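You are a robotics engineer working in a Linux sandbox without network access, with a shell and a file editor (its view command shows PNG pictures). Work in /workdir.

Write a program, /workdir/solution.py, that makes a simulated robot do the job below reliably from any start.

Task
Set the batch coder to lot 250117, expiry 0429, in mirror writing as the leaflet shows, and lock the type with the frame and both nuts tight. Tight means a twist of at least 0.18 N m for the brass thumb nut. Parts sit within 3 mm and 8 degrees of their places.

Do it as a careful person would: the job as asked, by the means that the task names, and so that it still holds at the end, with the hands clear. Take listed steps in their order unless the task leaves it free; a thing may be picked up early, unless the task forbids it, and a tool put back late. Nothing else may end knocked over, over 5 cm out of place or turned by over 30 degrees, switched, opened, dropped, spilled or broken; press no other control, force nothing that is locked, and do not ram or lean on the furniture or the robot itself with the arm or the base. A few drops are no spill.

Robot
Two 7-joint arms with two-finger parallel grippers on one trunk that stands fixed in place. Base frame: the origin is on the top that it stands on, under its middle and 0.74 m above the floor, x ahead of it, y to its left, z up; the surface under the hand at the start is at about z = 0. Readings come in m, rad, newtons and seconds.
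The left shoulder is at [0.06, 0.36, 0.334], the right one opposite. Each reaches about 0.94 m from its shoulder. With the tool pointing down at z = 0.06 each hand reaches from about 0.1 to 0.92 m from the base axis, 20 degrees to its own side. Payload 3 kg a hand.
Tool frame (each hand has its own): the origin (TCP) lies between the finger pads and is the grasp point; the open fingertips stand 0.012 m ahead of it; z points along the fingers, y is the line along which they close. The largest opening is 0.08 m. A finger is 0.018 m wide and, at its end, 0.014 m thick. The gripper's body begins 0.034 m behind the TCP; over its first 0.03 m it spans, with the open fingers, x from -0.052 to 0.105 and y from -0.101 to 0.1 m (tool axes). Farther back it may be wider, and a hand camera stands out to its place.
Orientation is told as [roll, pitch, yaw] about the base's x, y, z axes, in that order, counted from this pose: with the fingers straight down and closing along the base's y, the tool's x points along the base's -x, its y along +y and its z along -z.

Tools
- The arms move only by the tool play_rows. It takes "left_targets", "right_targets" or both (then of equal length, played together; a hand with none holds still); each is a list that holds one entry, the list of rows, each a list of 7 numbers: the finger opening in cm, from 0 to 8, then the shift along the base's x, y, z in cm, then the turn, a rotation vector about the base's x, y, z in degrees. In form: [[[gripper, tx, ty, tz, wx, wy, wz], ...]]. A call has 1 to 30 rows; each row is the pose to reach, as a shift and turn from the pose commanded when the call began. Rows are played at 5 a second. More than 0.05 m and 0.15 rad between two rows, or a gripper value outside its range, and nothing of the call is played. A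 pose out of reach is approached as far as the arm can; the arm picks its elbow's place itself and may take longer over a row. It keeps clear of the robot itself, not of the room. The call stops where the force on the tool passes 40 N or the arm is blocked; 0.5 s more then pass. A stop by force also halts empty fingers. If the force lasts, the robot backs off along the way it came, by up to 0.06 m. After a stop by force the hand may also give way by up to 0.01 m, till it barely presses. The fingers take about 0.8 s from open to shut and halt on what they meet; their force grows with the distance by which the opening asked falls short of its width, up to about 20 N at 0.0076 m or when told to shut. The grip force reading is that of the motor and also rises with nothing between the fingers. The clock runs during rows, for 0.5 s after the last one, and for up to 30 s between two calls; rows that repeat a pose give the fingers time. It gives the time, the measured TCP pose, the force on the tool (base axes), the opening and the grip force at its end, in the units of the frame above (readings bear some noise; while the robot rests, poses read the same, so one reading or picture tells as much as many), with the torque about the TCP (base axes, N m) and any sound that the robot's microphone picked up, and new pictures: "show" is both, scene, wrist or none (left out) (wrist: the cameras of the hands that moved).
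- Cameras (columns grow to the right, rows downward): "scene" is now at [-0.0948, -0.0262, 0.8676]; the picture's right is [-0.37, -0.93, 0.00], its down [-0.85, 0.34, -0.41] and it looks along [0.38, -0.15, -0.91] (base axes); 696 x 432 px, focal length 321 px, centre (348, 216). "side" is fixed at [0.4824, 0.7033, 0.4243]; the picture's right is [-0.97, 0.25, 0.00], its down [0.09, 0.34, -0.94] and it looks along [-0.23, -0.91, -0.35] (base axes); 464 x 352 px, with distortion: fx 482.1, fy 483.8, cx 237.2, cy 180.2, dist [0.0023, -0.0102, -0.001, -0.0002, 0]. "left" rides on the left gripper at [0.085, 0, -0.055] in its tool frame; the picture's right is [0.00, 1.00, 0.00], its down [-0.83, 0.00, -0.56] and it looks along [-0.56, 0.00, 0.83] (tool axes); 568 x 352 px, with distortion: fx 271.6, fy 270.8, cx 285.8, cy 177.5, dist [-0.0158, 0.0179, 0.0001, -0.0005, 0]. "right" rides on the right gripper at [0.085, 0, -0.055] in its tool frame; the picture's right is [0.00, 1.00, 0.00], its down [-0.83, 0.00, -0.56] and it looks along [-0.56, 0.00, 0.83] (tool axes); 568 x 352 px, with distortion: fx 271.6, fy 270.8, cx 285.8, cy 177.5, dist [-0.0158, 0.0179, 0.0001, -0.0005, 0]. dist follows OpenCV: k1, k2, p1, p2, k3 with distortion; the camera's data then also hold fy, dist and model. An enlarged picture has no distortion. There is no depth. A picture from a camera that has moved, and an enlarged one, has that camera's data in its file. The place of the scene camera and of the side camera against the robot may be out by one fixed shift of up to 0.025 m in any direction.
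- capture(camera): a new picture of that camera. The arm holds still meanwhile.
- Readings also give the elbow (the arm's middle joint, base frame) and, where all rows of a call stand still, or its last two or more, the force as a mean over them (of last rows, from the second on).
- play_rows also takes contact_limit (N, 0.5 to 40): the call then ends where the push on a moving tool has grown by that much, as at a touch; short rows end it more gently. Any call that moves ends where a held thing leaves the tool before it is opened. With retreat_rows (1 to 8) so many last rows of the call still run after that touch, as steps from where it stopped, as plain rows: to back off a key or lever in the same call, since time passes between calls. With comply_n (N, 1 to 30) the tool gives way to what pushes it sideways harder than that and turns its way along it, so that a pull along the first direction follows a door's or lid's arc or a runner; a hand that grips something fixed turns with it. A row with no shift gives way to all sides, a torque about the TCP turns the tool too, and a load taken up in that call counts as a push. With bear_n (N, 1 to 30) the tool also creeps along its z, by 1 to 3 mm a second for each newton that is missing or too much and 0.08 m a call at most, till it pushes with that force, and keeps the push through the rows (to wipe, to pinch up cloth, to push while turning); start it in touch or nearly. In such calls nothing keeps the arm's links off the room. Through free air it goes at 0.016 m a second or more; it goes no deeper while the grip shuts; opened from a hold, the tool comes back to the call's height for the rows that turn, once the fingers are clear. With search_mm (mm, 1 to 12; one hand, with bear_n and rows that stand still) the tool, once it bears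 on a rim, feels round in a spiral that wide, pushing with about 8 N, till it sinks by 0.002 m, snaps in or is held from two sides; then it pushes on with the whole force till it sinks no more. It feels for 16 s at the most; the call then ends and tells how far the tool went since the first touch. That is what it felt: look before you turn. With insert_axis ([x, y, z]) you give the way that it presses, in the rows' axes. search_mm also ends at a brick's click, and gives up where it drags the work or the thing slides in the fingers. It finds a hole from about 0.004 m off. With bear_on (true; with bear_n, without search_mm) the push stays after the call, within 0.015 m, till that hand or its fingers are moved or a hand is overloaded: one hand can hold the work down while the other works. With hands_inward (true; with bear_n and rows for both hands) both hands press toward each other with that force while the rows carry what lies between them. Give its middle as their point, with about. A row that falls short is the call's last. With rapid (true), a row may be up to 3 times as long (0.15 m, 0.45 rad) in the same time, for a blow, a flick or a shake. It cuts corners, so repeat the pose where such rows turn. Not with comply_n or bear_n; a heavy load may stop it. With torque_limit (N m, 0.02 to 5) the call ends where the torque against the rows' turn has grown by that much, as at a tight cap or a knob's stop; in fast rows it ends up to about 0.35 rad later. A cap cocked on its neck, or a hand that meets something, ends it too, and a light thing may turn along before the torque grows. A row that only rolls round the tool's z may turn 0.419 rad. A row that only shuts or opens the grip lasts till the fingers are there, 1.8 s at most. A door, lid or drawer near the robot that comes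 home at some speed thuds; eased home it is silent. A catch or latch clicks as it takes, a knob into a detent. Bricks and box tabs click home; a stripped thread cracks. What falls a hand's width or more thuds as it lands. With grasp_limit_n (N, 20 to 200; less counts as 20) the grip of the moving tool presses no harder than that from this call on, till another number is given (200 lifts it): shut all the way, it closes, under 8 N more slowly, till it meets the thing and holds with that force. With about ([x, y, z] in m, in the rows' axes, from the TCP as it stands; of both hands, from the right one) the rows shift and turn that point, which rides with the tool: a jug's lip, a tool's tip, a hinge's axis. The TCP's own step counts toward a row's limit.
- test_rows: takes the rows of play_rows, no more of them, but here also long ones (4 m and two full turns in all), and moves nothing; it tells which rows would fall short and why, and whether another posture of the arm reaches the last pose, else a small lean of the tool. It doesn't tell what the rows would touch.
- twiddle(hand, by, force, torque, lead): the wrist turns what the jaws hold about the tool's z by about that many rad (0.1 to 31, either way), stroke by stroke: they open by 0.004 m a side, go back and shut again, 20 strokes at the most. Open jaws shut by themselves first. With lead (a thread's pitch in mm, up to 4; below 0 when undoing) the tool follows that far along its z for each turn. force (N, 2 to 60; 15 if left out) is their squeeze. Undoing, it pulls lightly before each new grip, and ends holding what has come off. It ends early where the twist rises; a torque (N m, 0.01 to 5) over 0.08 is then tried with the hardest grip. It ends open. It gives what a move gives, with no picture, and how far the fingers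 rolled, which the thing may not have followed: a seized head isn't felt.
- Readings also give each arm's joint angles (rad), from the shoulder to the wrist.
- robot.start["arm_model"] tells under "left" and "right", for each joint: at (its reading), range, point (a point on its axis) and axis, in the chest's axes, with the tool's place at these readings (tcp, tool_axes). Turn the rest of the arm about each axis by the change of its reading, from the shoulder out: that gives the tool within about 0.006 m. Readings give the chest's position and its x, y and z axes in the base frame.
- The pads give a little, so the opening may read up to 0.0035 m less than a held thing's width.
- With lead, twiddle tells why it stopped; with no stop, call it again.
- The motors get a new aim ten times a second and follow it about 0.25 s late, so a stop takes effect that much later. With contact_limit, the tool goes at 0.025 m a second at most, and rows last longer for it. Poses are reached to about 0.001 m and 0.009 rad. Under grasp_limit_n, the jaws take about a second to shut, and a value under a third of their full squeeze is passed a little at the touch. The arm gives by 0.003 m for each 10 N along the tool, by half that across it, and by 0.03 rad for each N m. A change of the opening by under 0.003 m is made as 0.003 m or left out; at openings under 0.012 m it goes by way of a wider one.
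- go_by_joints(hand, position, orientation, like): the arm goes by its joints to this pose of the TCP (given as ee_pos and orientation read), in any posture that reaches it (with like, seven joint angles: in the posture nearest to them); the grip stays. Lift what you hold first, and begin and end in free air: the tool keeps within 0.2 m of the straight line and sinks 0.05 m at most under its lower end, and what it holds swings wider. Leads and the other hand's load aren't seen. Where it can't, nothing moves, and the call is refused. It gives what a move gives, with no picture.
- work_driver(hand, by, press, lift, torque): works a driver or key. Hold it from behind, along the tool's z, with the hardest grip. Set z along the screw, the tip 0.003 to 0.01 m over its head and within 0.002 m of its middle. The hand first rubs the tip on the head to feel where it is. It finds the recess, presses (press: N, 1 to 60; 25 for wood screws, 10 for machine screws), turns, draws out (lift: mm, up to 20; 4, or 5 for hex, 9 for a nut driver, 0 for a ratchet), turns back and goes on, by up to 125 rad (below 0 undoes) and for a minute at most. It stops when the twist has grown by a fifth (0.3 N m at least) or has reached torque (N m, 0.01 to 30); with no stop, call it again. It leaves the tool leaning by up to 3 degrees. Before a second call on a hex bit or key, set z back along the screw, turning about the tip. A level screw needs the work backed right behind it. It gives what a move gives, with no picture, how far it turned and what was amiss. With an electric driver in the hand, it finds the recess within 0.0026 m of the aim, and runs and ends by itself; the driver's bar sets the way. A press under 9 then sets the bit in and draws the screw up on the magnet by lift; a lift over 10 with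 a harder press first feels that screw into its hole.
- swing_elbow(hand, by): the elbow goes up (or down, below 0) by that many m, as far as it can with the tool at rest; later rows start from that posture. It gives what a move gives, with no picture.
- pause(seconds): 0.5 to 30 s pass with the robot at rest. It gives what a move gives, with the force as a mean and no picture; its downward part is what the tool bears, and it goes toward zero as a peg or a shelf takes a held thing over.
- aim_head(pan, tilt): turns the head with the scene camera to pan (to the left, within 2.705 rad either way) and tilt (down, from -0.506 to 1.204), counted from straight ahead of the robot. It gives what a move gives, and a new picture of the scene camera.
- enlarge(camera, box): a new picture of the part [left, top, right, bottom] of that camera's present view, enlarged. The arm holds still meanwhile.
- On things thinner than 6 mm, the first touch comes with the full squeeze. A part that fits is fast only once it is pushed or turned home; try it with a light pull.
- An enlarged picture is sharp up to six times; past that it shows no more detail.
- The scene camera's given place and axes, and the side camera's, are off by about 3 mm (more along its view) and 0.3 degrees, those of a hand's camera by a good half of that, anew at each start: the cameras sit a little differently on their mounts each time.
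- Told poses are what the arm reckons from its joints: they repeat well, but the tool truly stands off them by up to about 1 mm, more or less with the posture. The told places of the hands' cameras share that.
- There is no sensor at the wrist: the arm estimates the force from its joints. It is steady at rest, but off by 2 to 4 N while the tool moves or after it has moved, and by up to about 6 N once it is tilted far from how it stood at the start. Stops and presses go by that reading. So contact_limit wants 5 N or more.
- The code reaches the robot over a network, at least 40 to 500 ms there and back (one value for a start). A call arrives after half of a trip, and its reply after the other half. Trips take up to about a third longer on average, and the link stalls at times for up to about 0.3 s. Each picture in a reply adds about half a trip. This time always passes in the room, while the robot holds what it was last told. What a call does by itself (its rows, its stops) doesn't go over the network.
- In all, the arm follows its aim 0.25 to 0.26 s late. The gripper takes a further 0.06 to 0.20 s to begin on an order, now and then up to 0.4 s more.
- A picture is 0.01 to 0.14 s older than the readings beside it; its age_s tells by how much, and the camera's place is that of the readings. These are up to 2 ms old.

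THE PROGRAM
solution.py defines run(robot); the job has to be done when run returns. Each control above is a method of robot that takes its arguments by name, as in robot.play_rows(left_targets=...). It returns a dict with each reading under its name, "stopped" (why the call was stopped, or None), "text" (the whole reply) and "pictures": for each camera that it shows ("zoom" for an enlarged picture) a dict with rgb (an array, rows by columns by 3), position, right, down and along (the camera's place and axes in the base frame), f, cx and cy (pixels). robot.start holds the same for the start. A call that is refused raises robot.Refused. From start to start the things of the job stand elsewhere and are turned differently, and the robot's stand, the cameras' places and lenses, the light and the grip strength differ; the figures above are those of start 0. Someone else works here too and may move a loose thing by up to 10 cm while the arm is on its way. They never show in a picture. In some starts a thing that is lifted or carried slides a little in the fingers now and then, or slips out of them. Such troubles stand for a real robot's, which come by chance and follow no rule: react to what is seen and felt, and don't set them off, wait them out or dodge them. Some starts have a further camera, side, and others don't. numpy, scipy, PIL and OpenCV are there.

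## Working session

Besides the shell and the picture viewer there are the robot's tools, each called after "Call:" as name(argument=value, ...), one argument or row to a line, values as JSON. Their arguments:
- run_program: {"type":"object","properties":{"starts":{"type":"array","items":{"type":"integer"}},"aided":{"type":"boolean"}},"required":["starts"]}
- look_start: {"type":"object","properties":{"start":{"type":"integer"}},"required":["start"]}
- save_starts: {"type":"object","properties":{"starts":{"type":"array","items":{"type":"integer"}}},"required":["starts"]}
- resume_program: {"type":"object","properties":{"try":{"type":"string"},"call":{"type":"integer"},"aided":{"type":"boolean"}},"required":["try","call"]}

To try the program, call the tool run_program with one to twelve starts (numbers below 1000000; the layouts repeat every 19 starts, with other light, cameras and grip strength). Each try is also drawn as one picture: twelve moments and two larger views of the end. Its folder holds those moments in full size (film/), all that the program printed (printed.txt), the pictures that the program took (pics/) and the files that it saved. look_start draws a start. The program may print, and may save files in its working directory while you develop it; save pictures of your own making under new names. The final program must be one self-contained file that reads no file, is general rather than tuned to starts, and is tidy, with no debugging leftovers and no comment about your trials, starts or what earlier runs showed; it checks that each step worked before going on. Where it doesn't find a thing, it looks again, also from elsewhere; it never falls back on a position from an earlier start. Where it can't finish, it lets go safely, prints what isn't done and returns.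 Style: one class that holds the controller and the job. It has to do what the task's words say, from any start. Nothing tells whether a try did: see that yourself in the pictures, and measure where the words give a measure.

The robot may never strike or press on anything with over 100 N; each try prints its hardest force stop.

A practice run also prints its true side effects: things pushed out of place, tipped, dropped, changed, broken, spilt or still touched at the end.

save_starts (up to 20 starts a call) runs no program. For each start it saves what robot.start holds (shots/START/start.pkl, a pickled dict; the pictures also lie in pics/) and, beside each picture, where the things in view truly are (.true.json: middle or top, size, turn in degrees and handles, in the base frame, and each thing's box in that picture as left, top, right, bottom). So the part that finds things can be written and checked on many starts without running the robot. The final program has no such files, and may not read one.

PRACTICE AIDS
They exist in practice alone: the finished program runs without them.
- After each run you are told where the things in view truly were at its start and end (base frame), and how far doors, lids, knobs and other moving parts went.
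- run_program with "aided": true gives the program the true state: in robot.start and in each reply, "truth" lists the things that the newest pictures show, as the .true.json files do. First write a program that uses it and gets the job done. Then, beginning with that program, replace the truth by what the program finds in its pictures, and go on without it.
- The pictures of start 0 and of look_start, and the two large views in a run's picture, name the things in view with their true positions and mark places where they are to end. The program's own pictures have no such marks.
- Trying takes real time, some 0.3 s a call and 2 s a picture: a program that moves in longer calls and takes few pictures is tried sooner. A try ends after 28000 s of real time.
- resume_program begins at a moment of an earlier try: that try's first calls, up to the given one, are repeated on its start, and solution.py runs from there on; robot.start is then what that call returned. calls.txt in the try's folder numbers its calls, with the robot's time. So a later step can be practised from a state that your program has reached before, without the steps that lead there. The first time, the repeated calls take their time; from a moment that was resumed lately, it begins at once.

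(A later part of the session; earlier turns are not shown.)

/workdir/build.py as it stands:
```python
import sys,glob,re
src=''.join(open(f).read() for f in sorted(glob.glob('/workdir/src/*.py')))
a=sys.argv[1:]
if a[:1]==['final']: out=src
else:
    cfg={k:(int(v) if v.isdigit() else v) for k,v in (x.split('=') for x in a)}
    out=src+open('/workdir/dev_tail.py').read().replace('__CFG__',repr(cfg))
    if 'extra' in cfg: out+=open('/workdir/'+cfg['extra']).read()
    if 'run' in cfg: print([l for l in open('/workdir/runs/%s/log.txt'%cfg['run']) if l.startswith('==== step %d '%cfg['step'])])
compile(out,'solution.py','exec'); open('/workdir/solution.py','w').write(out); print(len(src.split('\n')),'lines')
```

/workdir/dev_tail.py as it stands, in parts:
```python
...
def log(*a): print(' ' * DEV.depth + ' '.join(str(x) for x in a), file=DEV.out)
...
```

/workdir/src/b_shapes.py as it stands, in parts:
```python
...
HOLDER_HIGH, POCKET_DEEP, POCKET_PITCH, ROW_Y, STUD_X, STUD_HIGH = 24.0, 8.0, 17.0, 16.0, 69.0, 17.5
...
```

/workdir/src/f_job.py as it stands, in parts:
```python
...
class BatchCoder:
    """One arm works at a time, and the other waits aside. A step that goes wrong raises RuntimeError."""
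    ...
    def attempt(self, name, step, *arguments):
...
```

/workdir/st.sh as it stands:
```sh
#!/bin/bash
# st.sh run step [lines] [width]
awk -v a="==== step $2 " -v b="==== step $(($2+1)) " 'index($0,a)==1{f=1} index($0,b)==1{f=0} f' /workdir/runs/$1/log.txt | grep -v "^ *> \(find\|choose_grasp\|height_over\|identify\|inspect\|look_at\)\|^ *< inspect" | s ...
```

```bash
cd /workdir && ./st.sh 035_start19 13 1,700 175 | grep -v "^ *< height_over\|^ *> tighten\|< look_at_nut" | awk '/ \.[0-9]+ /{print; next} {print}' | sed -n '75,100p;165,260p' | cut -c1-165
```

```text
 < tighten 0.09
 fit 642 NUT P[303.3 -89.8 48.9] y86.6 l0.0 moved [0.02 -0.16 0.32 -0. -0.02 0. ] share 0.91
 .643 954.6 r 1 [303. -88.8 55.2] [0. 0.1 166.6] F [-1.1, 0.1, 0.5] Tz -0.03 w 33.0 0.0 q3 0.1 q7 -115 
 .644 958.7 r 12 torque=0.7 [302.7 -88.8 55.3] [0.1 -0.4 78.8] F [-0.6, 0.0, 4.1] Tz 0.02 w 24.6 26.0 q3 -0.2 q7 -43 
 .645 960.6 r 3 torque=0.7 [302.7 -88.9 55.3] [0.1 -0.4 78.8] F [0.7, 0.2, 0.5] Tz -0.04 w 32.6 0.1 q3 -0.2 q7 -43 
 .646 962.4 r 5 torque=0.7 [302.8 -88.6 55.1] [-0.1 0. 166.8] F [0.0, 0.4, 0.9] Tz 0.02 w 32.6 0.2 q3 0.1 q7 -114 
 < tighten 0.06
 fit 647 NUT P[303.1 -89.7 48.7] y86.6 l0.0 moved [0.12 0.25 -0.21 -0.01 -0.02 0. ] share 0.93
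 .648 963.5 r 1 [303.1 -88.8 55.1] [-0.1 0. 166.5] F [-0.2, 0.1, 0.8] Tz 0.0 w 32.6 0.1 q3 0.1 q7 -114 
 .649 967.2 r 12 torque=0.7 [302.7 -89. 55.3] [0.1 -0.4 78.9] F [-3.8, 1.0, 6.0] Tz 0.0 w 24.6 25.8 q3 -0.2 q7 -42 
 .650 969.5 r 3 torque=0.7 [302.7 -89.1 55.3] [0.1 -0.4 78.8] F [0.8, 0.2, 1.8] Tz -0.13 w 32.6 0.0 q3 -0.2 q7 -42 
 .651 971.2 r 5 torque=0.7 [303.2 -88.9 54.5] [0.1 -0.1 167. ] F [-0.5, 0.7, -0.1] Tz -0.07 w 32.6 0.2 q3 0.1 q7 -114 
 < tighten 0.13
 fit 652 NUT P[303.3 -89.8 48.6] y86.6 l0.0 moved [-0.12 -0.22 -0.11 0.03 -0.02 0. ] share 0.96
 .653 972.3 r 1 [303.5 -88.7 54.7] [0. -0.1 166.7] F [-1.0, 0.2, 0.5] Tz -0.08 w 32.6 0.1 q3 0.1 q7 -113 
 .654 977.0 r 12 torque=0.7 [302.9 -88.8 54.3] [0.1 -0.1 78.7] F [-4.0, 1.5, 2.1] Tz 0.18 w 25.0 26.2 q3 -0.2 q7 -40 
 .655 978.5 r 3 torque=0.7 [303.7 -89.4 54.2] [0.1 -0.1 78.6] F [-0.1, 0.6, 1.2] Tz 0.07 w 33.0 0.2 q3 -0.2 q7 -40 
 .656 980.2 r 5 torque=0.7 [303.5 -89.2 54. ] [0.1 0. 167. ] F [0.8, 0.3, 0.5] Tz -0.04 w 33.0 0.1 q3 0.1 q7 -115 
 < tighten 0.11
 fit 657 NUT P[303.3 -89.6 48.5] y86.6 l0.0 moved [0.18 0.06 -0.1 0.03 -0.02 0. ] share 0.93
 .658 981.3 r 1 [303.3 -89.1 54. ] [0.1 -0.1 166.6] F [1.0, -0.2, 0.5] Tz -0.01 w 33.0 0.1 q3 0.1 q7 -114 
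 .659 985.1 r 12 torque=0.7 [302.7 -89.2 54.1] [0.1 -0.2 78.9] F [0.3, 0.9, 0.5] Tz 0.06 w 25.0 25.8 q3 -0.2 q7 -40 
 .660 986.6 r 3 torque=0.7 [302.7 -89.2 54.1] [0.1 -0.2 78.8] F [0.1, 0.9, 0.4] Tz -0.08 w 32.6 0.0 q3 -0.2 q7 -40 
 .661 988.3 r 5 torque=0.7 [303.6 -88.8 54.9] [0. -0.3 167. ] F [0.5, 0.0, 0.6] Tz -0.13 w 32.6 0.0 q3 0.1 q7 -115 
 < tighten 0.14
 fit 662 NUT P[303.3 -89.7 48.8] y86.6 l0.0 moved [-0.11 -0.04 0.27 0.02 -0.03 0. ] share 0.92
 .718 1083.9 r 5 [360.6 -249. 271.2] [0. 34.9 0.1] F [2.2, 2.1, 0.5] Tz 0.16 w 80.0 0.0 q3 0.0 q7 11 
 .721 1087.2 r 11 [400.2 -319.6 661.2] [-0.1 0.1 -0.1] F [0.5, -0.1, 0.1] Tz 0.13 w 80.0 0.0 q3 -0.0 q7 8 
 .723 1091.0 l 12 [429.5 169.3 279.5] [0. 24.9 -0.3] F [-0.6, 1.3, 0.8] Tz 0.13 w 80.0 0.0 q3 0.2 q7 18 
 .726 1093.1 l 5 [359.5 250.2 269.3] [-0.1 35.1 0.1] F [3.0, -0.3, -0.2] Tz 0.1 w 80.0 0.2 q3 0.1 q7 10 
 > look_over [..]
 > locate_holder [..]
 > survey [[..],[..]]
 .729 1096.3 l 5 [429. 170.2 279. ] [0.1 25. 0.2] F [0.3, 0.6, 0.4] Tz 0.12 w 80.0 0.0 q3 0.2 q7 18 
 .733 1099.3 l 5 [359.7 250.7 269.4] [-0.2 35. -0.3] F [1.9, -0.5, -0.7] Tz 0.2 w 80.0 0.1 q3 0.1 q7 10 
 .736 1102.7 l 11 [399.1 320.2 660. ] [-0.1 0. -0.1] F [-0.7, -0.6, 0.3] Tz -0.18 w 80.0 0.0 q3 0.0 q7 6 
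 .738 1105.9 r 12 [430.9 -169.5 281.2] [0.3 24.9 0.3] F [0.5, 0.8, 1.0] Tz 0.09 w 80.0 0.1 q3 0.1 q7 18 
 .741 1108.2 r 5 [361.1 -249.2 271.5] [0.3 34.8 0.3] F [1.5, 1.9, 0.2] Tz 0.1 w 80.0 0.1 q3 0.1 q7 11 
> screw_nut [-69. 0. 0.]
 .743 1109.4 r 1 [361.1 -249.2 271.4] [0.2 34.9 0.3] F [1.6, 1.9, 0.2] Tz 0.11 w 80.0 0.0 q3 0.1 q7 11 
 .745 1116.5 r 28 [302.4 -87.5 79.7] [0. 0.1 166.4] F [0.6, 0.0, 2.0] Tz 0.19 w 33.3 0.1 q3 0.1 q7 -116 
 fit 746 NUT P[301.1 -89.3 55.2] y86.4 l0.0 moved [-0.77 0.63 2.23 -0.01 0. -0. ] share 0.36
 .747 1118.2 r 4 contac=9 [301. -89.1 61.2] [0. 0.1 166.3] F [0.7, -0.3, 1.5] Tz 0.12 w 33.3 0.0 q3 0.1 q7 -113 
 fit 748 NUT P[301.4 -89.4 55.9] y86.4 l0.0 moved [-0.06 -0.3 0.71 -0. -0.01 0. ] share 0.39
 .749 1119.4 r 1 [302.6 -89.2 62.3] [-0.1 0.1 166.3] F [-0.2, 0.3, 0.8] Tz 0.07 w 33.3 0.1 q3 0.1 q7 -113 
 .750 1129.2 r 30 torque=0.7 [301.9 -89.3 62.2] [0.1 0.1 166.9] F [0.3, 1.0, 1.6] Tz -0.13 w 33.0 0.1 q3 0.1 q7 -114 
 fit 751 NUT P[301.4 -89.4 55.8] y86.4 l0.0 moved [-0.04 -0.03 -0.17 -0. -0. 0. ] share 0.36
 .752 1130.4 r 1 [301.8 -89.2 62.2] [0.1 0.1 166.4] F [0.2, 1.0, 1.8] Tz -0.12 w 33.0 0.0 q3 0.1 q7 -114 
 .753 1140.7 r 30 torque=0.7 [301.9 -89.2 62.1] [0.3 0. 166.9] F [0.1, 0.8, 0.0] Tz -0.04 w 33.0 0.1 q3 0.1 q7 -114 
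 fit 754 NUT P[301.3 -89.5 55.7] y86.4 l0.0 moved [-0.02 0.04 -0.03 -0. -0. 0. ] share 0.36
 .755 1141.8 r 1 [301.7 -89.1 62.1] [0.2 0. 166.3] F [-0.1, 0.6, 0.1] Tz -0.06 w 33.0 0.0 q3 0.1 q7 -114 
 .756 1151.6 r 30 torque=0.7 [301.7 -88.7 62.1] [0. 0.1 166.8] F [-0.1, 0.9, 1.4] Tz 0.07 w 33.0 0.0 q3 0.1 q7 -114 
 fit 757 NUT P[300.8 -89.4 55. ] y86.4 l0.0 moved [0.05 0.58 -0.71 -0.02 0.02 -0. ] share 0.39
 .758 1152.8 r 1 [301.7 -88.7 60.9] [-0.1 0.1 166.2] F [0.8, 0.9, 1.4] Tz 0.08 w 33.0 0.1 q3 0.1 q7 -114 
 .759 1153.9 r 30 torque=0.7 [301.8 -88.4 61.4] [0. 0. 166.2] F [0.3, -0.1, 1.7] Tz 0.0 w 0.0 20.9 q3 0.1 q7 -114 row 1 (right hand): the force on the tool passed it
 ! RuntimeError('stopped in row 1 (right hand): the force on the tool passed its limit at 40 N (the readings are from after the stop); the commanded pose is now the 
> recover
 .760 1155.2 r 1 grasp_=50 [301.8 -88.4 61.4] [0. 0. 166.2] F [0.9, 0.3, 0.9] Tz -0.01 w 33.0 0.1 q3 0.1 q7 -114 
 .761 1156.0 r 1 [301.5 -88.4 92.9] [-0.1 0.1 166.2] F [0.0, 0.7, 0.5] Tz 0.08 w 33.0 0.1 q3 0.2 q7 -117 
 .763 1162.7 r 26 [431.1 -168.8 281.9] [-0.2 25.2 -0.1] F [1.3, 0.4, 0.0] Tz 0.05 w 80.0 0.0 q3 0.1 q7 19 
 .766 1164.8 r 5 [361.2 -249.2 271.1] [-0.3 34.9 -0.1] F [0.5, 2.0, 0.2] Tz -0.06 w 80.0 0.1 q3 0.0 q7 12 
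 .769 1168.1 r 11 [400.2 -319.6 661.9] [-0.2 0. -0.1] F [-0.7, -0.3, -0.3] Tz -0.12 w 80.0 0.0 q3 -0.0 q7 8 
 .771 1171.3 l 12 [429. 170.6 278.8] [0.1 24.9 0. ] F [0.3, -0.2, 0.6] Tz 0.01 w 80.0 0.0 q3 0.2 q7 18 
 .774 1173.4 l 5 [359.1 250.7 269.2] [0.1 35.1 0.2] F [2.0, 0.0, -0.6] Tz 0.12 w 80.0 0.1 q3 0.1 q7 10 
 > look_over [..]
 > locate_holder [..]
 > survey [[..],[..]]
 .777 1176.2 l 5 [429.4 169.5 279.6] [0.1 25. 0. ] F [-0.5, 3.2, -0.1] Tz 0.18 w 80.0 0.1 q3 0.2 q7 18 
 .781 1179.2 l 5 [359.6 250.4 269.2] [-0.2 35.2 -0.1] F [1.9, -0.4, -1.5] Tz 0.16 w 80.0 0.1 q3 0.1 q7 10 
 .784 1182.5 l 11 [398.7 320.5 659.4] [-0.1 -0.1 -0.1] F [-0.6, 0.0, -0.8] Tz -0.24 w 80.0 0.2 q3 0.0 q7 5 
 .786 1185.7 r 12 [430.7 -168.6 280.6] [0.2 25.2 0.3] F [-0.8, 0.8, 1.4] Tz -0.08 w 80.0 0.0 q3 0.1 q7 18 
 .789 1187.8 r 5 [360.9 -250.2 271.3] [0.2 34.8 0.1] F [0.3, 2.7, -0.2] Tz 0.17 w 80.0 0.0 q3 0.0 q7 11 
> screw_nut [-69. 0. 0.]
 .791 1189.0 r 1 [360.7 -249.7 271.3] [0.2 34.8 0.2] F [0.4, 2.7, -0.4] Tz 0.16 w 80.0 0.0 q3 0.0 q7 11 
 .793 1195.9 r 28 [302.4 -87.8 79.3] [0.1 -0.1 166.3] F [0.8, 0.2, 1.7] Tz 0.05 w 33.3 0.2 q3 0.1 q7 -116 
 fit 794 NUT P[301.3 -89.2 55.5] y86.4 l0.0 moved [-0.61 0.42 2.48 -0.01 -0.01 0. ] share 0.37
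 .795 1197.6 r 4 contac=9 [302. -88.9 61.7] [0.1 -0.1 166.2] F [0.9, 0.3, 2.0] Tz 0.14 w 33.3 0.0 q3 0.1 q7 -114 
 fit 796 NUT P[301.7 -89.5 56.5] y86.4 l0.0 moved [-0.2 -0.44 1. -0.01 -0.02 0. ] share 0.37
 .797 1198.8 r 1 [302.2 -88.6 63.1] [0. -0.1 166.2] F [-0.1, 0.4, 1.7] Tz 0.09 w 33.3 0.1 q3 0.1 q7 -114 
 .798 1209.1 r 30 torque=0.7 [302.6 -89. 62.8] [0. 0. 166.6] F [-1.1, 0.5, 0.5] Tz 0.02 w 33.0 0.0 q3 0.1 q7 -115 
 fit 799 NUT P[301.9 -89.8 56.6] y86.4 l0.0 moved [-0.3 -0.19 0.08 0. -0.02 0. ] share 0.37
 .800 1210.2 r 1 [302.6 -89. 62.7] [0. 0. 166.4] F [-1.1, 0.7, 0.6] Tz -0.02 w 33.0 0.1 q3 0.1 q7 -114 
 .801 1220.5 r 30 torque=0.7 [302.5 -88.5 63.2] [0.2 0.3 166.8] F [-0.3, -0.3, 0.0] Tz 0.06 w 33.0 0.0 q3 0.1 q7 -114 
 fit 802 NUT P[302. -89.6 56.6] y86.4 l0.0 moved [0.18 -0.11 -0. 0. -0.02 0. ] share 0.35
 .803 1221.6 r 1 [302.5 -88.4 63.2] [0.2 0.3 166.2] F [-0.5, 0.1, 0.1] Tz 0.09 w 33.0 0.1 q3 0.1 q7 -114 
 .804 1230.9 r 30 torque=0.7 [302.2 -88.5 62.8] [0.1 0.2 166.9] F [0.1, -0.2, 0.8] Tz 0.05 w 33.0 0.1 q3 0.1 q7 -114 
 fit 805 NUT P[301.8 -89.2 56.5] y86.4 l0.0 moved [0.34 0.22 -0.09 0. -0.01 0. ] share 0.37
 .806 1232.0 r 1 [302.3 -88.6 62.8] [0.1 0.1 166.3] F [0.2, -0.2, 1.1] Tz 0.05 w 33.0 0.1 q3 0.1 q7 -114 
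 .807 1241.5 r 30 torque=0.7 [302.5 -88.3 62.4] [0. -0.1 167.1] F [0.4, 0.7, 1.0] Tz -0.04 w 33.0 0.0 q3 0.1 q7 -116 
 fit 808 NUT P[301.7 -89.7 56.5] y86.4 l0.0 moved [-0.46 0.06 0.02 -0. -0.02 0. ] share 0.34
 .809 1242.6 r 1 [302.5 -88.4 62.4] [0. -0.1 166.6] F [0.2, 1.5, 0.9] Tz -0.05 w 33.0 0.0 q3 0.1 q7 -116 
 .810 1252.3 r 30 torque=0.7 [302.1 -89. 62.4] [0. -0.3 167.2] F [-0.7, -0.5, 1.2] Tz 0.1 w 33.0 0.1 q3 0.1 q7 -115 
 fit 811 NUT P[302.1 -89.5 56.7] y86.4 l0.0 moved [0.22 -0.43 0.24 0.01 -0.02 0. ] share 0.37
 .812 1253.4 r 1 [302. -88.8 62.4] [-0.1 -0.3 166.6] F [0.0, 0.0, 1.8] Tz 0.09 w 33.0 0.0 q3 0.1 q7 -115 
 .813 1263.5 r 30 torque=0.7 [301.9 -88.7 62.7] [0. 0. 167.] F [0.1, 0.9, 0.9] Tz 0.14 w 33.0 0.0 q3 0.1 q7 -114 
 fit 814 NUT P[302.2 -89.5 56.9] y86.4 l0.0 moved [-0.02 -0.11 0.14 0.01 -0.02 -0. ] share 0.35
 .815 1264.6 r 1 [302.2 -88.7 63.2] [0. 0. 166.5] F [-0.5, 0.6, 0.7] Tz 0.16 w 33.0 0.1 q3 0.1 q7 -114 
 .816 1274.8 r 30 torque=0.7 [302.6 -89.2 63.1] [0. 0. 166.5] F [0.7, 0.9, -0.8] Tz 0.02 w 33.0 0.0 q3 0.1 q7 -115 
 fit 817 NUT P[302.3 -89.6 56.7] y86.4 l0.0 moved [-0.11 -0.08 -0.16 0.01 -0.02 0. ] share 0.37
 .818 1276.0 r 1 [302.6 -89.1 63.1] [0. 0. 166.5] F [0.8, 1.0, -0.6] Tz 0.01 w 33.0 0.2 q3 0.1 q7 -114 
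 .819 1285.8 r 30 torque=0.7 [302.5 -89.1 63. ] [0. 0.1 166.7] F [-0.7, 1.5, -0.1] Tz 0.1 w 33.0 0.1 q3 0.1 q7 -115 
 fit 820 NUT P[302. -89.6 56.4] y86.4 l0.0 moved [-0. 0.28 -0.31 0.01 -0.02 0. ] share 0.37
 .821 1286.9 r 1 [302.6 -89.2 63.1] [0. 0.1 166.2] F [0.0, 1.6, 0.0] Tz 0.15 w 33.0 0.1 q3 0.1 q7 -115 
 .822 1296.6 r 30 torque=0.7 [302.5 -88.9 63.2] [-0.2 0.1 166.7] F [-0.2, 0.4, 0.7] Tz 0.03 w 33.0 0.1 q3 0.1 q7 -115 
 fit 823 NUT P[301.9 -89.6 56.5] y86.4 l0.0 moved [0. 0.14 0.11 -0. -0.02 -0. ] share 0.36
 .824 1297.8 r 1 [302.6 -88.9 63.1] [-0.2 0.1 166.1] F [-0.6, -0.1, 0.8] Tz 0.02 w 33.0 0.0 q3 0.1 q7 -115 
 .825 1307.6 r 30 torque=0.7 [302.3 -88.6 62.9] [0.2 0.1 166.8] F [0.4, 0.3, 0.7] Tz -0.08 w 33.0 0.1 q3 0.1 q7 -115 
 fit 826 NUT P[302.1 -89.5 56.5] y86.4 l0.0 moved [0.16 -0.2 0. 0. -0.02 0. ] share 0.36
 .827 1308.8 r 1 [302.3 -88.6 62.9] [0.2 0.1 166.2] F [0.7, 0.6, 0.7] Tz -0.08 w 33.0 0.0 q3 0.1 q7 -114 
 .828 1312.0 r 12 torque=0.7 [302.2 -89. 62.4] [0. 0.1 78.5] F [-0.3, -0.4, 1.3] Tz 0.05 w 0.0 20.4 q3 -0.2 q7 -37 
 .829 1313.7 r 3 torque=0.7 [302.2 -89. 62.4] [0. 0.1 78.5] F [-0.3, -0.3, 1.2] Tz 0.06 w 33.0 0.0 q3 -0.2 q7 -37 
 .830 1315.3 r 5 torque=0.7 [301.9 -88.9 62.2] [0.1 0. 167. ] F [-0.1, -0.4, -0.3] Tz 0.09 w 33.0 0.1 q3 0.1 q7 -114 
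 < tighten -0.01
 fit 831 NUT P[302.1 -89.6 56.7] y86.4 l0.0 moved [-0.17 -0.02 0.17 0. -0.02 0. ] share 0.34
 .832 1316.5 r 1 [302.1 -89. 62.2] [0. -0.1 166.4] F [-0.2, 0.0, 0.2] Tz 0.09 w 33.0 0.2 q3 0.1 q7 -114 
 .833 1320.3 r 12 torque=0.7 [302.2 -88.9 62.7] [0. 0. 78.6] F [0.0, -1.2, 0.9] Tz 0.04 w 0.0 20.1 q3 -0.2 q7 -36 
 .834 1322.0 r 3 torque=0.7 [302.2 -88.9 62.7] [0. 0. 78.6] F [0.0, -1.0, 0.9] Tz 0.06 w 33.0 0.1 q3 -0.2 q7 -36 
 .835 1323.8 r 5 torque=0.7 [301.8 -88.7 62.5] [0. -0.1 166.9] F [-0.6, -0.6, 0.8] Tz 0.11 w 33.0 0.1 q3 0.1 q7 -116 
 < tighten -0.02
 fit 836 NUT P[301.9 -89.6 56.5] y86.4 l0.0 moved [-0.02 0.27 -0.15 0.01 -0.01 0. ] share 0.37
 .837 1324.9 r 1 [301.9 -88.8 62.5] [0. 0. 166.6] F [-0.2, -0.5, 0.2] Tz 0.08 w 33.0 0.1 q3 0.1 q7 -115 
 .838 1328.4 r 12 torque=0.7 [302.3 -88.8 62.7] [-0.1 -0.2 78.5] F [-0.5, -1.0, 0.8] Tz 0.28 w 0.0 20.0 q3 -0.2 q7 -37 
```

```bash
cd /workdir && cat > solution.py <<'E'
import numpy as np
def run(robot):
    H='right'
    def truth():
        r=robot.enlarge(camera=H,box=[0,0,568,352]); T=r['truth']
        n=[t for t in T if t['name'].startswith('brass') and t['centre'][2]>0.03][0]; h=[t for t in T if t['name'].startswith('blue')][0]
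        return 'nut yaw %s z %.4f holder %s %s'%(n['yaw'],n['centre'][2],h['yaw'],h['centre'][:2]), n
    def play(tag,rows,see=True,**k):
        r=robot.play_rows(right_targets=[rows],**k)
        print(tag,'t',r['t'],'yaw %.1f'%np.degrees(r[H+'_orientation'][2]),'Tz %.3f'%r[H+'_ft_torque'][2],'w %.1f'%(1000*r[H+'_width']),r[H+'_grasp_force'],(r['stopped'] or '')[:60],truth()[0] if see else '')
        return r
    print(truth())
    for s in range(3):
        play('close',[[0,0,0,0,0,0,0]]*4)
        for i in range(11): play(' step',[[0,0,0,0,0,0,-8]])
        play(' hold',[[0,0,0,0,0,0,0]]*5,False)
        play('open',[[3.3,0,0,0,0,0,0]]*3)
        play('back',[[3.3,0,0,0,0,0,22*(k+1)] for k in range(4)],False)
    for lim in (0.1,0.15,0.2,0.25,0.3,0.4):
      for g in (3.3,0):
        r0=play('close',[[g,0,0,0,0,0,0]]*4,False)
        r=play(' lim %.2f g%d'%(lim,g),[[g,0,0,0,0,0,-5*(k+1)] for k in range(16)],g==0,torque_limit=lim)
        r=play('  open',[[3.3,0,0,0,0,0,0]]*3,False)
        d=np.degrees(r0[H+'_orientation'][2]-r[H+'_orientation'][2])%360
        robot.play_rows(right_targets=[[[3.3,0,0,0,0,0,d/4*(k+1)] for k in range(4)]])
    for tq in (0.25,0.4):
        r=robot.twiddle(hand=H,by=0.7,torque=tq,lead=1,force=30)
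        print([l for l in r['text'].split('\n') if not l.startswith(('left_','truth','chest','head'))][:16],truth()[0])
E
```

```text
(no output)
```

Call:
resume_program(
  try="035_start39",
  call=795,
  aided=true,
)

```text
start 39: the program crashed; ended at 1146 s after 1 calls; force stops 2, the hardest at 40 N; side effects: none; picture: runs/036_start39/film.png
truly, at the start (base frame, m): blue type holder middle [0.27, 0.08, 0.029], turned -90.0 degrees; figure zero type middle [0.351, 0.388, 0.021], turned 101.0 degrees; figure zero type middle [0.464, 0.102, 0.007], turned 5.0 degrees; figure one type middle [0.463, 0.235, 0.007], turned 177.0 degrees; figure one type middle [0.177, 0.357, 0.021], turned -26.0 degrees; figure two type middle [0.187, 0.18, 0.021], turned 87.0 degrees; figure two type middle [0.16, 0.13, 0.021], turned -82.0 degrees; figure four type middle [0.377, -0.045, 0.021], turned -72.0 degrees; figure five type middle [0.287, -0.269, 0.007], turned 41.0 degrees; figure seven type middle [0.183, 0.021, 0.021], turned -94.0 degrees; figure nine type middle [0.159, -0.07, 0.021], turned 113.0 degrees; locking frame middle [0.385, 0.08, 0.019], turned -90.0 degrees; brass thumb nut middle [0.359, 0.227, 0.014], turned 138.0 degrees; brass thumb nut middle [0.408, 0.193, 0.014], turned 86.0 degrees; coder leaflet middle [0.575, 0.08, 0.133], turned -90.0 degrees; figure three type middle [0.295, -0.089, 0.021], turned -88.0 degrees
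truly, at the end (base frame, m): blue type holder middle [0.269, 0.082, 0.029], turned -90.0 degrees; figure zero type middle [0.284, 0.073, 0.037], turned 90.0 degrees; figure zero type middle [0.252, 0.056, 0.037], turned -90.0 degrees; figure one type middle [0.406, 0.313, 0.015], turned 106.0 degrees; figure one type middle [0.284, 0.09, 0.037], turned -90.0 degrees; figure two type middle [0.285, 0.039, 0.037], turned -90.0 degrees; figure two type middle [0.252, 0.09, 0.037], turned -90.0 degrees; figure four type middle [0.252, 0.073, 0.037], turned -90.0 degrees; figure five type middle [0.285, 0.056, 0.037], turned -90.0 degrees; figure seven type middle [0.285, 0.124, 0.037], turned -90.0 degrees; figure nine type middle [0.252, 0.107, 0.037], turned -90.0 degrees; locking frame middle [0.269, 0.081, 0.036], turned -89.0 degrees; brass thumb nut middle [0.268, 0.196, 0.014], turned 116.0 degrees; brass thumb nut middle [0.408, 0.193, 0.014], turned 86.0 degrees; coder work board middle [0.3, 0.08, 0.008], turned -90.0 degrees; figure three type middle [0.295, -0.089, 0.021], turned -88.0 degrees
Traceback (most recent call last):
  File "solution.py", line 12, in run
    print(truth())
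          ~~~~~^^
  File "solution.py", line 6, in truth
    n=[t for t in T if t['name'].startswith('brass') and t['centre'][2]>0.03][0]; h=[t for t in T if t['name'].startswith('blue')][0]
      ~~~~~~~~~~~~~~~~~~~~~~~~~~~~~~~~~~~~~~~~~~~~~~~~~~~~~~~~~~~~~~~~~~~~~~~^^^
IndexError: list index out of range
```

```bash
cd /workdir && cat > x4.py <<'E'
class Done(Exception): pass
def experiment(self, angle):
    robot=self.robot.r; H=self.arm.hand
    def truth():
        T=robot.enlarge(camera=H,box=[0,0,568,352])['truth']
        n=[t for t in T if t['name'].startswith('brass') and t['centre'][2]>0.03]; h=[t for t in T if t['name'].startswith('blue')]
        return 'nut %s holder %s'%([(t['yaw'],t['centre'][2]) for t in n],[(t['yaw'],t['centre'][:2]) for t in h])
    def play(tag,rows,see=True,**k):
        r=robot.play_rows(**{H+'_targets':[rows]},**k)
        log('X',tag,'t',r['t'],'yaw %.1f'%np.degrees(r[H+'_orientation'][2]),'Tz %.3f'%r[H+'_ft_torque'][2],'w %.1f'%(1000*r[H+'_width']),r[H+'_grasp_force'],(r['stopped'] or '')[10:60],truth() if see else '')
        return r
    log('X',truth())
    for s in range(6):
        play('close',[[0,0,0,0,0,0,0]]*4)
        for i in range(5): play(' step',[[0,0,0,0,0,0,-8],[0,0,0,0,0,0,-16]])
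        play(' hold',[[0,0,0,0,0,0,0]]*5,False)
        play('open',[[3.3,0,0,0,0,0,0]]*3,False)
        play('back',[[3.3,0,0,0,0,0,20*(k+1)] for k in range(4)],False)
    for lim in (0.1,0.18,0.25,0.35,0.5):
      for g in (3.3,0):
        r0=play('close',[[g,0,0,0,0,0,0]]*4,False)
        r=play(' lim %.2f g%d'%(lim,g),[[g,0,0,0,0,0,-5*(k+1)] for k in range(16)],g==0,torque_limit=lim)
        r=play('  open',[[3.3,0,0,0,0,0,0]]*3,False)
        d=np.degrees(r0[H+'_orientation'][2]-r[H+'_orientation'][2])%360
        robot.play_rows(**{H+'_targets':[[[3.3,0,0,0,0,0,d/4*(k+1)] for k in range(4)]]})
    for by,tq in ((0.7,0.25),(1.5,0.25),(1.5,0.4),(4,0.6)):
        r=robot.twiddle(hand=H,by=by,torque=tq,lead=1,force=30)
        log('X twiddle',by,tq,[l for l in r['text'].split('\n') if not l.startswith(('left_','right_','truth','chest','head'))][:16],'yaw %.1f'%np.degrees(r[H+'_orientation'][2]),r[H+'_width'],truth())
    raise Done()
def run_(self):
    self.attempt('bench',self.find_bench)
    self.attempt('frame',self.set_frame)
    BatchCoder.tighten=experiment
    try: self.attempt('nut',self.set_nut,np.array([-STUD_X,0,0]))
    except Done: pass
BatchCoder.run=run_
E
python3 build.py extra=x4.py
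```

```text
1586 lines
```

Call:
run_program(
  starts=[39,47],
  aided=true,
)

```text
start 39: the program ran to its end; ended at 455 s after 289 calls; force stops 0; side effects: none; picture: runs/037_start39/film.png
truly, at the start (base frame, m): blue type holder middle [0.27, 0.08, 0.029], turned -90.0 degrees; figure zero type middle [0.351, 0.388, 0.021], turned 101.0 degrees; figure zero type middle [0.464, 0.102, 0.007], turned 5.0 degrees; figure one type middle [0.463, 0.235, 0.007], turned 177.0 degrees; figure one type middle [0.177, 0.357, 0.021], turned -26.0 degrees; figure two type middle [0.187, 0.18, 0.021], turned 87.0 degrees; figure two type middle [0.16, 0.13, 0.021], turned -82.0 degrees; figure four type middle [0.377, -0.045, 0.021], turned -72.0 degrees; figure five type middle [0.287, -0.269, 0.007], turned 41.0 degrees; figure seven type middle [0.183, 0.021, 0.021], turned -94.0 degrees; figure nine type middle [0.159, -0.07, 0.021], turned 113.0 degrees; locking frame middle [0.385, 0.08, 0.019], turned -90.0 degrees; brass thumb nut middle [0.359, 0.227, 0.014], turned 138.0 degrees; brass thumb nut middle [0.408, 0.193, 0.014], turned 86.0 degrees; coder leaflet middle [0.575, 0.08, 0.133], turned -90.0 degrees; figure three type middle [0.295, -0.089, 0.021], turned -88.0 degrees
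truly, at the end (base frame, m): blue type holder middle [0.27, 0.08, 0.029], turned -90.0 degrees; figure zero type middle [0.351, 0.388, 0.021], turned 101.0 degrees; figure zero type middle [0.464, 0.102, 0.007], turned 5.0 degrees; figure one type middle [0.463, 0.235, 0.007], turned 180.0 degrees; figure one type middle [0.177, 0.357, 0.021], turned -26.0 degrees; figure two type middle [0.187, 0.18, 0.021], turned 87.0 degrees; figure two type middle [0.16, 0.13, 0.021], turned -83.0 degrees; figure four type middle [0.377, -0.045, 0.021], turned -72.0 degrees; figure five type middle [0.287, -0.269, 0.007], turned 41.0 degrees; figure seven type middle [0.183, 0.021, 0.021], turned -94.0 degrees; figure nine type middle [0.159, -0.07, 0.021], turned 113.0 degrees; locking frame middle [0.27, 0.08, 0.036], turned -90.0 degrees; brass thumb nut middle [0.27, 0.149, 0.043], turned -49.0 degrees; brass thumb nut middle [0.408, 0.193, 0.014], turned 86.0 degrees; coder work board middle [0.3, 0.08, 0.008], turned -90.0 degrees; figure three type middle [0.295, -0.089, 0.021], turned -88.0 degrees

start 47: the program ran to its end; ended at 554 s after 323 calls; force stops 0; side effects: none; picture: runs/037_start47/film.png
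truly, at the start (base frame, m): blue type holder middle [0.32, -0.12, 0.029], turned -90.0 degrees; figure zero type middle [0.465, 0.111, 0.021], turned -10.0 degrees; figure zero type middle [0.498, -0.005, 0.021], turned -60.0 degrees; figure one type middle [0.444, -0.233, 0.021], turned -5.0 degrees; figure one type middle [0.29, 0.231, 0.007], turned -144.0 degrees; figure two type middle [0.212, 0.116, 0.021], turned 13.0 degrees; figure two type middle [0.205, 0.18, 0.021], turned -76.0 degrees; figure four type middle [0.516, -0.169, 0.01], turned -88.0 degrees; figure five type middle [0.46, -0.352, 0.021], turned -84.0 degrees; figure seven type middle [0.255, -0.244, 0.021], turned 95.0 degrees; figure nine type middle [0.186, -0.335, 0.007], turned -1.0 degrees; locking frame middle [0.435, -0.12, 0.019], turned -90.0 degrees; brass thumb nut middle [0.368, 0.062, 0.014], turned 115.0 degrees; brass thumb nut middle [0.412, -0.3, 0.014], turned -166.0 degrees; figure three type middle [0.345, -0.289, 0.021], turned -88.0 degrees; coder leaflet middle [0.625, -0.12, 0.133], turned -90.0 degrees
truly, at the end (base frame, m): blue type holder middle [0.319, -0.12, 0.029], turned -89.0 degrees; figure zero type middle [0.465, 0.111, 0.021], turned -10.0 degrees; figure zero type middle [0.498, -0.005, 0.021], turned -60.0 degrees; figure one type middle [0.444, -0.233, 0.021], turned -5.0 degrees; figure one type middle [0.29, 0.231, 0.007], turned -144.0 degrees; figure two type middle [0.212, 0.116, 0.021], turned 13.0 degrees; figure two type middle [0.205, 0.18, 0.021], turned -76.0 degrees; figure four type middle [0.516, -0.169, 0.01], turned -88.0 degrees; figure five type middle [0.46, -0.352, 0.021], turned -84.0 degrees; figure seven type middle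 [0.255, -0.244, 0.021], turned 95.0 degrees; figure nine type middle [0.186, -0.335, 0.007], turned 2.0 degrees; locking frame middle [0.318, -0.12, 0.036], turned -89.0 degrees; brass thumb nut middle [0.318, -0.051, 0.043], turned 176.0 degrees; brass thumb nut middle [0.412, -0.3, 0.014], turned -166.0 degrees; coder work board middle [0.35, -0.12, 0.008], turned -90.0 degrees; figure three type middle [0.345, -0.289, 0.021], turned -88.0 degrees
Trouble with frame: it slipped out of the fingers
```

```bash
cd /workdir && for s in 39 47; do echo == $s; grep "^ *X" runs/037_start$s/log.txt | sed 's/^ *X *//; s/holder \[(\([-0-9.]*\),.*$/h \1/; s/nut \[(\([-0-9.]*\), \([0-9.]*\))\]/n \1/; s/ t [0-9.]* / /; s/in row \([0-9]*\) .*hand): the torque grew by the a[a-z]*/STOP\1/' | cut -c1-420 | awk '{printf "%s%s", $0, ($1=="step"||$1=="close"||$1=="hold")?" | ":"\n"}' | sed 's/step yaw//g; s/  */ /g' | cut -c1-520; done
```

```text
== 39
n 91.0 h -90.0
close yaw 169.6 Tz 0.070 w 24.6 24.0 n 91.0 h -90.0 | 153.9 Tz 0.010 w 24.6 24.1 n 76.0 h -90.0 | 137.6 Tz -0.040 w 24.6 23.9 n 59.0 h -90.0 | 121.9 Tz -0.030 w 24.6 24.6 n 44.0 h -90.0 | 105.9 Tz -0.110 w 24.6 24.2 n 28.0 h -90.0 | 89.7 Tz -0.070 w 24.6 23.6 n 12.0 h -90.0 | hold yaw 89.7 Tz -0.060 w 24.6 24.4 | open yaw 89.7 Tz -0.050 w 33.3 0.0 
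back yaw 170.0 Tz 0.000 w 33.3 0.1 
close yaw 169.8 Tz 0.020 w 24.6 24.2 n 12.0 h -90.0 | 153.5 Tz -0.040 w 24.6 24.0 n -4.0 h -90.0 | 137.7 Tz -0.070 w 24.6 23.7 n -20.0 h -90.0 | 122.0 Tz 0.120 w 24.6 23.3 n -36.0 h -90.0 | 105.9 Tz 0.060 w 24.9 24.1 n -40.0 h -90.0 | 90.1 Tz 0.270 w 24.6 23.8 n -41.0 h -90.0 | hold yaw 89.7 Tz 0.130 w 24.6 23.6 | open yaw 89.7 Tz 0.030 w 32.4 0.0 
back yaw 170.1 Tz 0.020 w 32.4 0.0 
close yaw 169.8 Tz 0.060 w 24.9 24.3 n -42.0 h -90.0 | 153.7 Tz 0.020 w 24.3 24.0 n -42.0 h -90.0 | 138.0 Tz 0.160 w 24.9 23.5 n -43.0 h -90.0 | 121.7 Tz 0.160 w 24.3 24.2 n -43.0 h -90.0 | 105.7 Tz 0.150 w 24.9 24.3 n -44.0 h -90.0 | 89.9 Tz 0.270 w 24.6 24.3 n -44.0 h -90.0 | hold yaw 89.8 Tz 0.210 w 24.3 23.9 | open yaw 89.7 Tz 0.070 w 33.3 0.1 
back yaw 170.0 Tz 0.020 w 33.3 0.0 
close yaw 169.9 Tz 0.010 w 24.9 23.4 n -44.0 h -90.0 | 153.9 Tz -0.010 w 24.6 23.8 n -44.0 h -90.0 | 138.1 Tz 0.060 w 24.9 23.5 n -44.0 h -90.0 | 121.9 Tz 0.210 w 24.3 24.5 n -44.0 h -90.0 | 105.8 Tz 0.170 w 24.9 23.9 n -44.0 h -90.0 | 89.8 Tz 0.150 w 24.3 24.0 n -44.0 h -90.0 | hold yaw 89.8 Tz 0.160 w 24.3 23.8 | open yaw 89.8 Tz 0.050 w 33.3 0.0 
back yaw 170.0 Tz 0.020 w 33.3 0.0 
close yaw 169.8 Tz 0.100 w 24.9 24.3 n -44.0 h -90.0 | 153.6 Tz -0.080 w 24.6 24.2 n -44.0 h -90.0 | 138.2 Tz 0.150 w 24.9 23.9 n -45.0 h -90.0 | 121.9 Tz 0.030 w 24.3 24.1 n -45.0 h -90.0 | 105.9 Tz 0.120 w 24.9 23.8 n -45.0 h -90.0 | 89.9 Tz 0.160 w 24.3 23.7 n -45.0 h -90.0 | hold yaw 89.8 Tz 0.080 w 24.3 23.5 | open yaw 89.8 Tz 0.020 w 33.3 0.0 
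back yaw 169.8 Tz -0.060 w 33.3 0.2 
close yaw 169.7 Tz -0.030 w 24.9 23.6 n -45.0 h -90.0 | 153.8 Tz -0.160 w 24.6 23.7 n -45.0 h -90.0 | 138.1 Tz 0.060 w 24.9 23.9 n -45.0 h -90.0 | 121.7 Tz 0.030 w 24.6 23.9 n -45.0 h -90.0 | 106.0 Tz 0.120 w 24.9 24.3 n -45.0 h -90.0 | 90.0 Tz 0.160 w 24.3 24.0 n -45.0 h -90.0 | hold yaw 89.9 Tz 0.190 w 24.3 24.6 | open yaw 89.9 Tz 0.100 w 33.3 0.0 
back yaw 170.4 Tz -0.030 w 33.3 0.0 
close yaw 169.9 Tz -0.020 w 33.3 0.1 | lim 0.10 g3 yaw 89.7 Tz 0.040 w 33.3 0.1 
open yaw 89.9 Tz 0.040 w 33.3 0.1 
close yaw 170.0 Tz 0.090 w 24.9 24.5 | lim 0.10 g0 yaw 169.5 Tz -0.050 w 24.9 23.5 row 2 (right hand): the torque grew by the amount n -45.0 h -90.0
open yaw 169.6 Tz 0.010 w 33.0 0.0 
close yaw 170.1 Tz 0.030 w 33.0 0.0 | lim 0.18 g3 yaw 90.0 Tz 0.010 w 33.0 0.0 
open yaw 90.1 Tz 0.010 w 33.0 0.1 
close yaw 170.1 Tz 0.110 w 24.9 24.1 | lim 0.18 g0 yaw 145.6 Tz 0.010 w 24.6 23.9 row 7 (right hand): the torque grew by the amount n -46.0 h -90.0
open yaw 145.7 Tz -0.050 w 32.4 0.1 
close yaw 170.1 Tz -0.040 w 32.4 0.0 | lim 0.25 g3 yaw 90.1 Tz -0.140 w 32.4 0.1 
open yaw 90.2 Tz -0.140 w 32.4 0.0 
close yaw 170.4 Tz 0.090 w 24.9 24.4 | lim 0.25 g0 yaw 90.3 Tz 0.060 w 24.3 24.1 n -46.0 h -90.0
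open yaw 90.3 Tz -0.010 w 33.3 0.0 
close yaw 170.2 Tz -0.170 w 33.3 0.0 | lim 0.35 g3 yaw 90.2 Tz 0.020 w 33.3 0.1 
open yaw 90.3 Tz 0.000 w 33.3 0.0 
close yaw 170.2 Tz -0.090 w 24.9 23.8 | lim 0.35 g0 yaw 140.5 Tz 0.000 w 24.6 23.9 row 7 (right hand): the torque grew by the amount n -47.0 h -90.0
open yaw 140.6 Tz 0.010 w 32.7 0.0 
close yaw 170.3 Tz -0.020 w 32.7 0.1 | lim 0.50 g3 yaw 90.3 Tz 0.030 w 32.7 0.0 
open yaw 90.4 Tz 0.020 w 32.7 0.1 
close yaw 170.1 Tz 0.050 w 24.9 24.3 | lim 0.50 g0 yaw 90.1 Tz 0.090 w 24.6 24.3 n -47.0 h -90.0
open yaw 90.1 Tz 0.000 w 33.3 0.0 
twiddle 0.7 0.25 ['t: 392.4', 'fingers rolled: 0.698', 'strokes: 1'] yaw 130.3 0.039 n -48.0 h -90.0
twiddle 1.5 0.25 ['t: 417.9', 'fingers rolled: 1.501', 'strokes: 4'] yaw 26.1 0.0393 n -49.0 h -90.0
twiddle 1.5 0.4 ['t: 426.3', 'fingers rolled: 1.501', 'strokes: 2'] yaw -59.8 0.0384 n -49.0 h -90.0
twiddle 4 0.6 ['t: 455.0', 'fingers rolled: 3.997', 'strokes: 3'] yaw 71.8 0.039 n -49.0 h -90.0
== 47
n -64.0 h -89.0
close yaw -9.7 Tz 0.120 w 24.9 42.7 n -64.0 h -89.0 | -25.8 Tz 0.040 w 24.9 42.9 n -80.0 h -89.0 | -41.7 Tz 0.050 w 24.9 43.1 n -96.0 h -89.0 | -57.9 Tz 0.130 w 24.9 42.7 n -112.0 h -89.0 | -73.9 Tz 0.080 w 24.9 43.0 n -129.0 h -89.0 | -89.8 Tz 0.140 w 24.9 43.1 n -144.0 h -89.0 | hold yaw -89.8 Tz 0.120 w 24.9 42.9 | open yaw -89.8 Tz 0.080 w 32.8 0.0 
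back yaw -9.3 Tz 0.080 w 32.8 0.1 
close yaw -9.7 Tz 0.040 w 24.4 42.6 n -144.0 h -89.0 | -25.7 Tz 0.150 w 24.4 42.9 n -160.0 h -89.0 | -41.2 Tz 0.400 w 24.4 42.8 n -174.0 h -89.0 | -57.4 Tz 0.380 w 25.1 43.1 n -180.0 h -89.0 | -73.6 Tz 0.230 w 24.4 42.6 n -180.0 h -89.0 | -89.5 Tz 0.350 w 25.1 42.4 n 180.0 h -89.0 | hold yaw -89.8 Tz 0.170 w 24.9 42.9 | open yaw -89.8 Tz 0.020 w 33.0 0.1 
back yaw -9.3 Tz 0.060 w 33.0 0.0 
close yaw -10.0 Tz -0.080 w 24.4 43.2 n 180.0 h -89.0 | -25.3 Tz 0.400 w 24.9 43.8 n 180.0 h -89.0 | -41.8 Tz 0.160 w 24.4 42.9 n 179.0 h -89.0 | -57.2 Tz 0.190 w 24.9 43.0 n 179.0 h -89.0 | -73.6 Tz 0.230 w 24.4 42.5 n 179.0 h -89.0 | -89.7 Tz 0.300 w 25.1 42.9 n 179.0 h -89.0 | hold yaw -90.0 Tz 0.050 w 24.9 43.0 | open yaw -90.0 Tz 0.060 w 33.0 0.0 
back yaw -9.6 Tz 0.070 w 33.0 0.1 
close yaw -10.0 Tz -0.040 w 24.6 42.7 n 179.0 h -89.0 | -25.5 Tz 0.390 w 24.9 42.9 n 179.0 h -89.0 | -41.7 Tz 0.040 w 24.6 43.0 n 179.0 h -89.0 | -57.2 Tz 0.290 w 24.9 42.7 n 178.0 h -89.0 | -73.6 Tz 0.150 w 24.4 43.1 n 178.0 h -89.0 | -89.4 Tz 0.280 w 24.9 43.1 n 178.0 h -89.0 | hold yaw -89.8 Tz 0.130 w 24.9 42.6 | open yaw -89.8 Tz 0.070 w 33.0 0.0 
back yaw -9.5 Tz 0.000 w 33.0 0.0 
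close yaw -10.2 Tz 0.000 w 24.6 42.9 n 178.0 h -89.0 | -25.3 Tz 0.380 w 24.9 43.2 n 178.0 h -89.0 | -41.7 Tz -0.050 w 24.4 43.0 n 178.0 h -89.0 | -57.2 Tz 0.580 w 24.9 43.0 n 178.0 h -89.0 | -74.0 Tz 0.130 w 24.4 43.3 n 177.0 h -89.0 | -89.3 Tz 0.400 w 24.9 43.5 n 177.0 h -89.0 | hold yaw -89.7 Tz 0.250 w 24.9 43.1 | open yaw -89.8 Tz -0.020 w 33.0 0.1 
back yaw -9.6 Tz 0.050 w 33.0 0.0 
close yaw -10.1 Tz -0.050 w 24.6 43.3 n 177.0 h -89.0 | -25.1 Tz 0.500 w 24.6 42.6 n 177.0 h -89.0 | -41.7 Tz 0.130 w 24.6 42.8 n 177.0 h -89.0 | -57.4 Tz 0.460 w 24.9 42.7 n 177.0 h -89.0 | -73.8 Tz -0.020 w 24.6 42.9 n 176.0 h -89.0 | -89.4 Tz 0.390 w 24.9 42.8 n 176.0 h -89.0 | hold yaw -89.7 Tz 0.230 w 24.9 43.1 | open yaw -89.7 Tz -0.010 w 33.0 0.1 
back yaw -9.3 Tz 0.020 w 33.0 0.0 
close yaw -9.8 Tz 0.140 w 33.0 0.0 | lim 0.10 g3 yaw -90.0 Tz 0.030 w 33.0 0.1 
open yaw -89.9 Tz 0.010 w 33.0 0.1 
close yaw -9.8 Tz -0.010 w 24.9 42.9 | lim 0.10 g0 yaw -11.3 Tz -0.150 w 24.6 42.7 row 2 (left hand): the torque grew by the amount n 176.0 h -89.0
open yaw -10.4 Tz 0.250 w 32.8 0.0 
close yaw -9.9 Tz 0.200 w 32.8 0.1 | lim 0.18 g3 yaw -90.0 Tz 0.100 w 32.8 0.0 
open yaw -89.8 Tz 0.080 w 32.8 0.1 
close yaw -10.3 Tz -0.060 w 24.6 43.4 | lim 0.18 g0 yaw -17.5 Tz -0.220 w 24.4 43.6 row 3 (left hand): the torque grew by the amount n 177.0 h -89.0
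open yaw -17.1 Tz 0.050 w 33.4 0.0 
close yaw -10.1 Tz 0.030 w 33.4 0.0 | lim 0.25 g3 yaw -90.2 Tz -0.020 w 33.4 0.0 
open yaw -90.0 Tz -0.030 w 33.4 0.2 
close yaw -10.1 Tz -0.080 w 24.9 43.1 | lim 0.25 g0 yaw -17.8 Tz -0.030 w 24.4 42.4 row 3 (left hand): the torque grew by the amount n 177.0 h -89.0
open yaw -17.5 Tz 0.120 w 33.4 0.2 
close yaw -10.1 Tz -0.040 w 33.4 0.1 | lim 0.35 g3 yaw -90.0 Tz 0.120 w 33.4 0.1 
open yaw -89.8 Tz 0.110 w 33.4 0.1 
close yaw -10.3 Tz -0.100 w 24.6 42.6 | lim 0.35 g0 yaw -17.7 Tz -0.090 w 24.4 43.2 row 3 (left hand): the torque grew by the amount n 177.0 h -89.0
open yaw -17.3 Tz 0.210 w 33.4 0.0 
close yaw -10.4 Tz 0.090 w 33.4 0.1 | lim 0.50 g3 yaw -90.4 Tz 0.030 w 33.4 0.1 
open yaw -90.3 Tz 0.020 w 33.4 0.0 
close yaw -10.6 Tz 0.020 w 24.6 43.6 | lim 0.50 g0 yaw -21.3 Tz 0.210 w 24.4 42.8 row 4 (left hand): the torque grew by the amount n 177.0 h -89.0
open yaw -21.6 Tz 0.170 w 32.6 0.1 
twiddle 0.7 0.25 ['t: 508.7', 'fingers rolled: 0.157', 'strokes: 2', 'stopped: the twist at the wrist rose to the torque asked for'] yaw -20.1 0.0387 n 177.0 h -89.0
twiddle 1.5 0.25 ['t: 521.4', 'fingers rolled: 0.017', 'strokes: 2', 'stopped: the twist at the wrist rose to the torque asked for'] yaw -20.5 0.0387 n 177.0 h -89.0
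twiddle 1.5 0.4 ['t: 531.7', 'fingers rolled: 1.501', 'strokes: 2'] yaw -106.5 0.0387 n 177.0 h -89.0
twiddle 4 0.6 ['t: 552.9', 'fingers rolled: 3.997', 'strokes: 3'] yaw -154.0 0.0392 n 176.0 h -89.0
```

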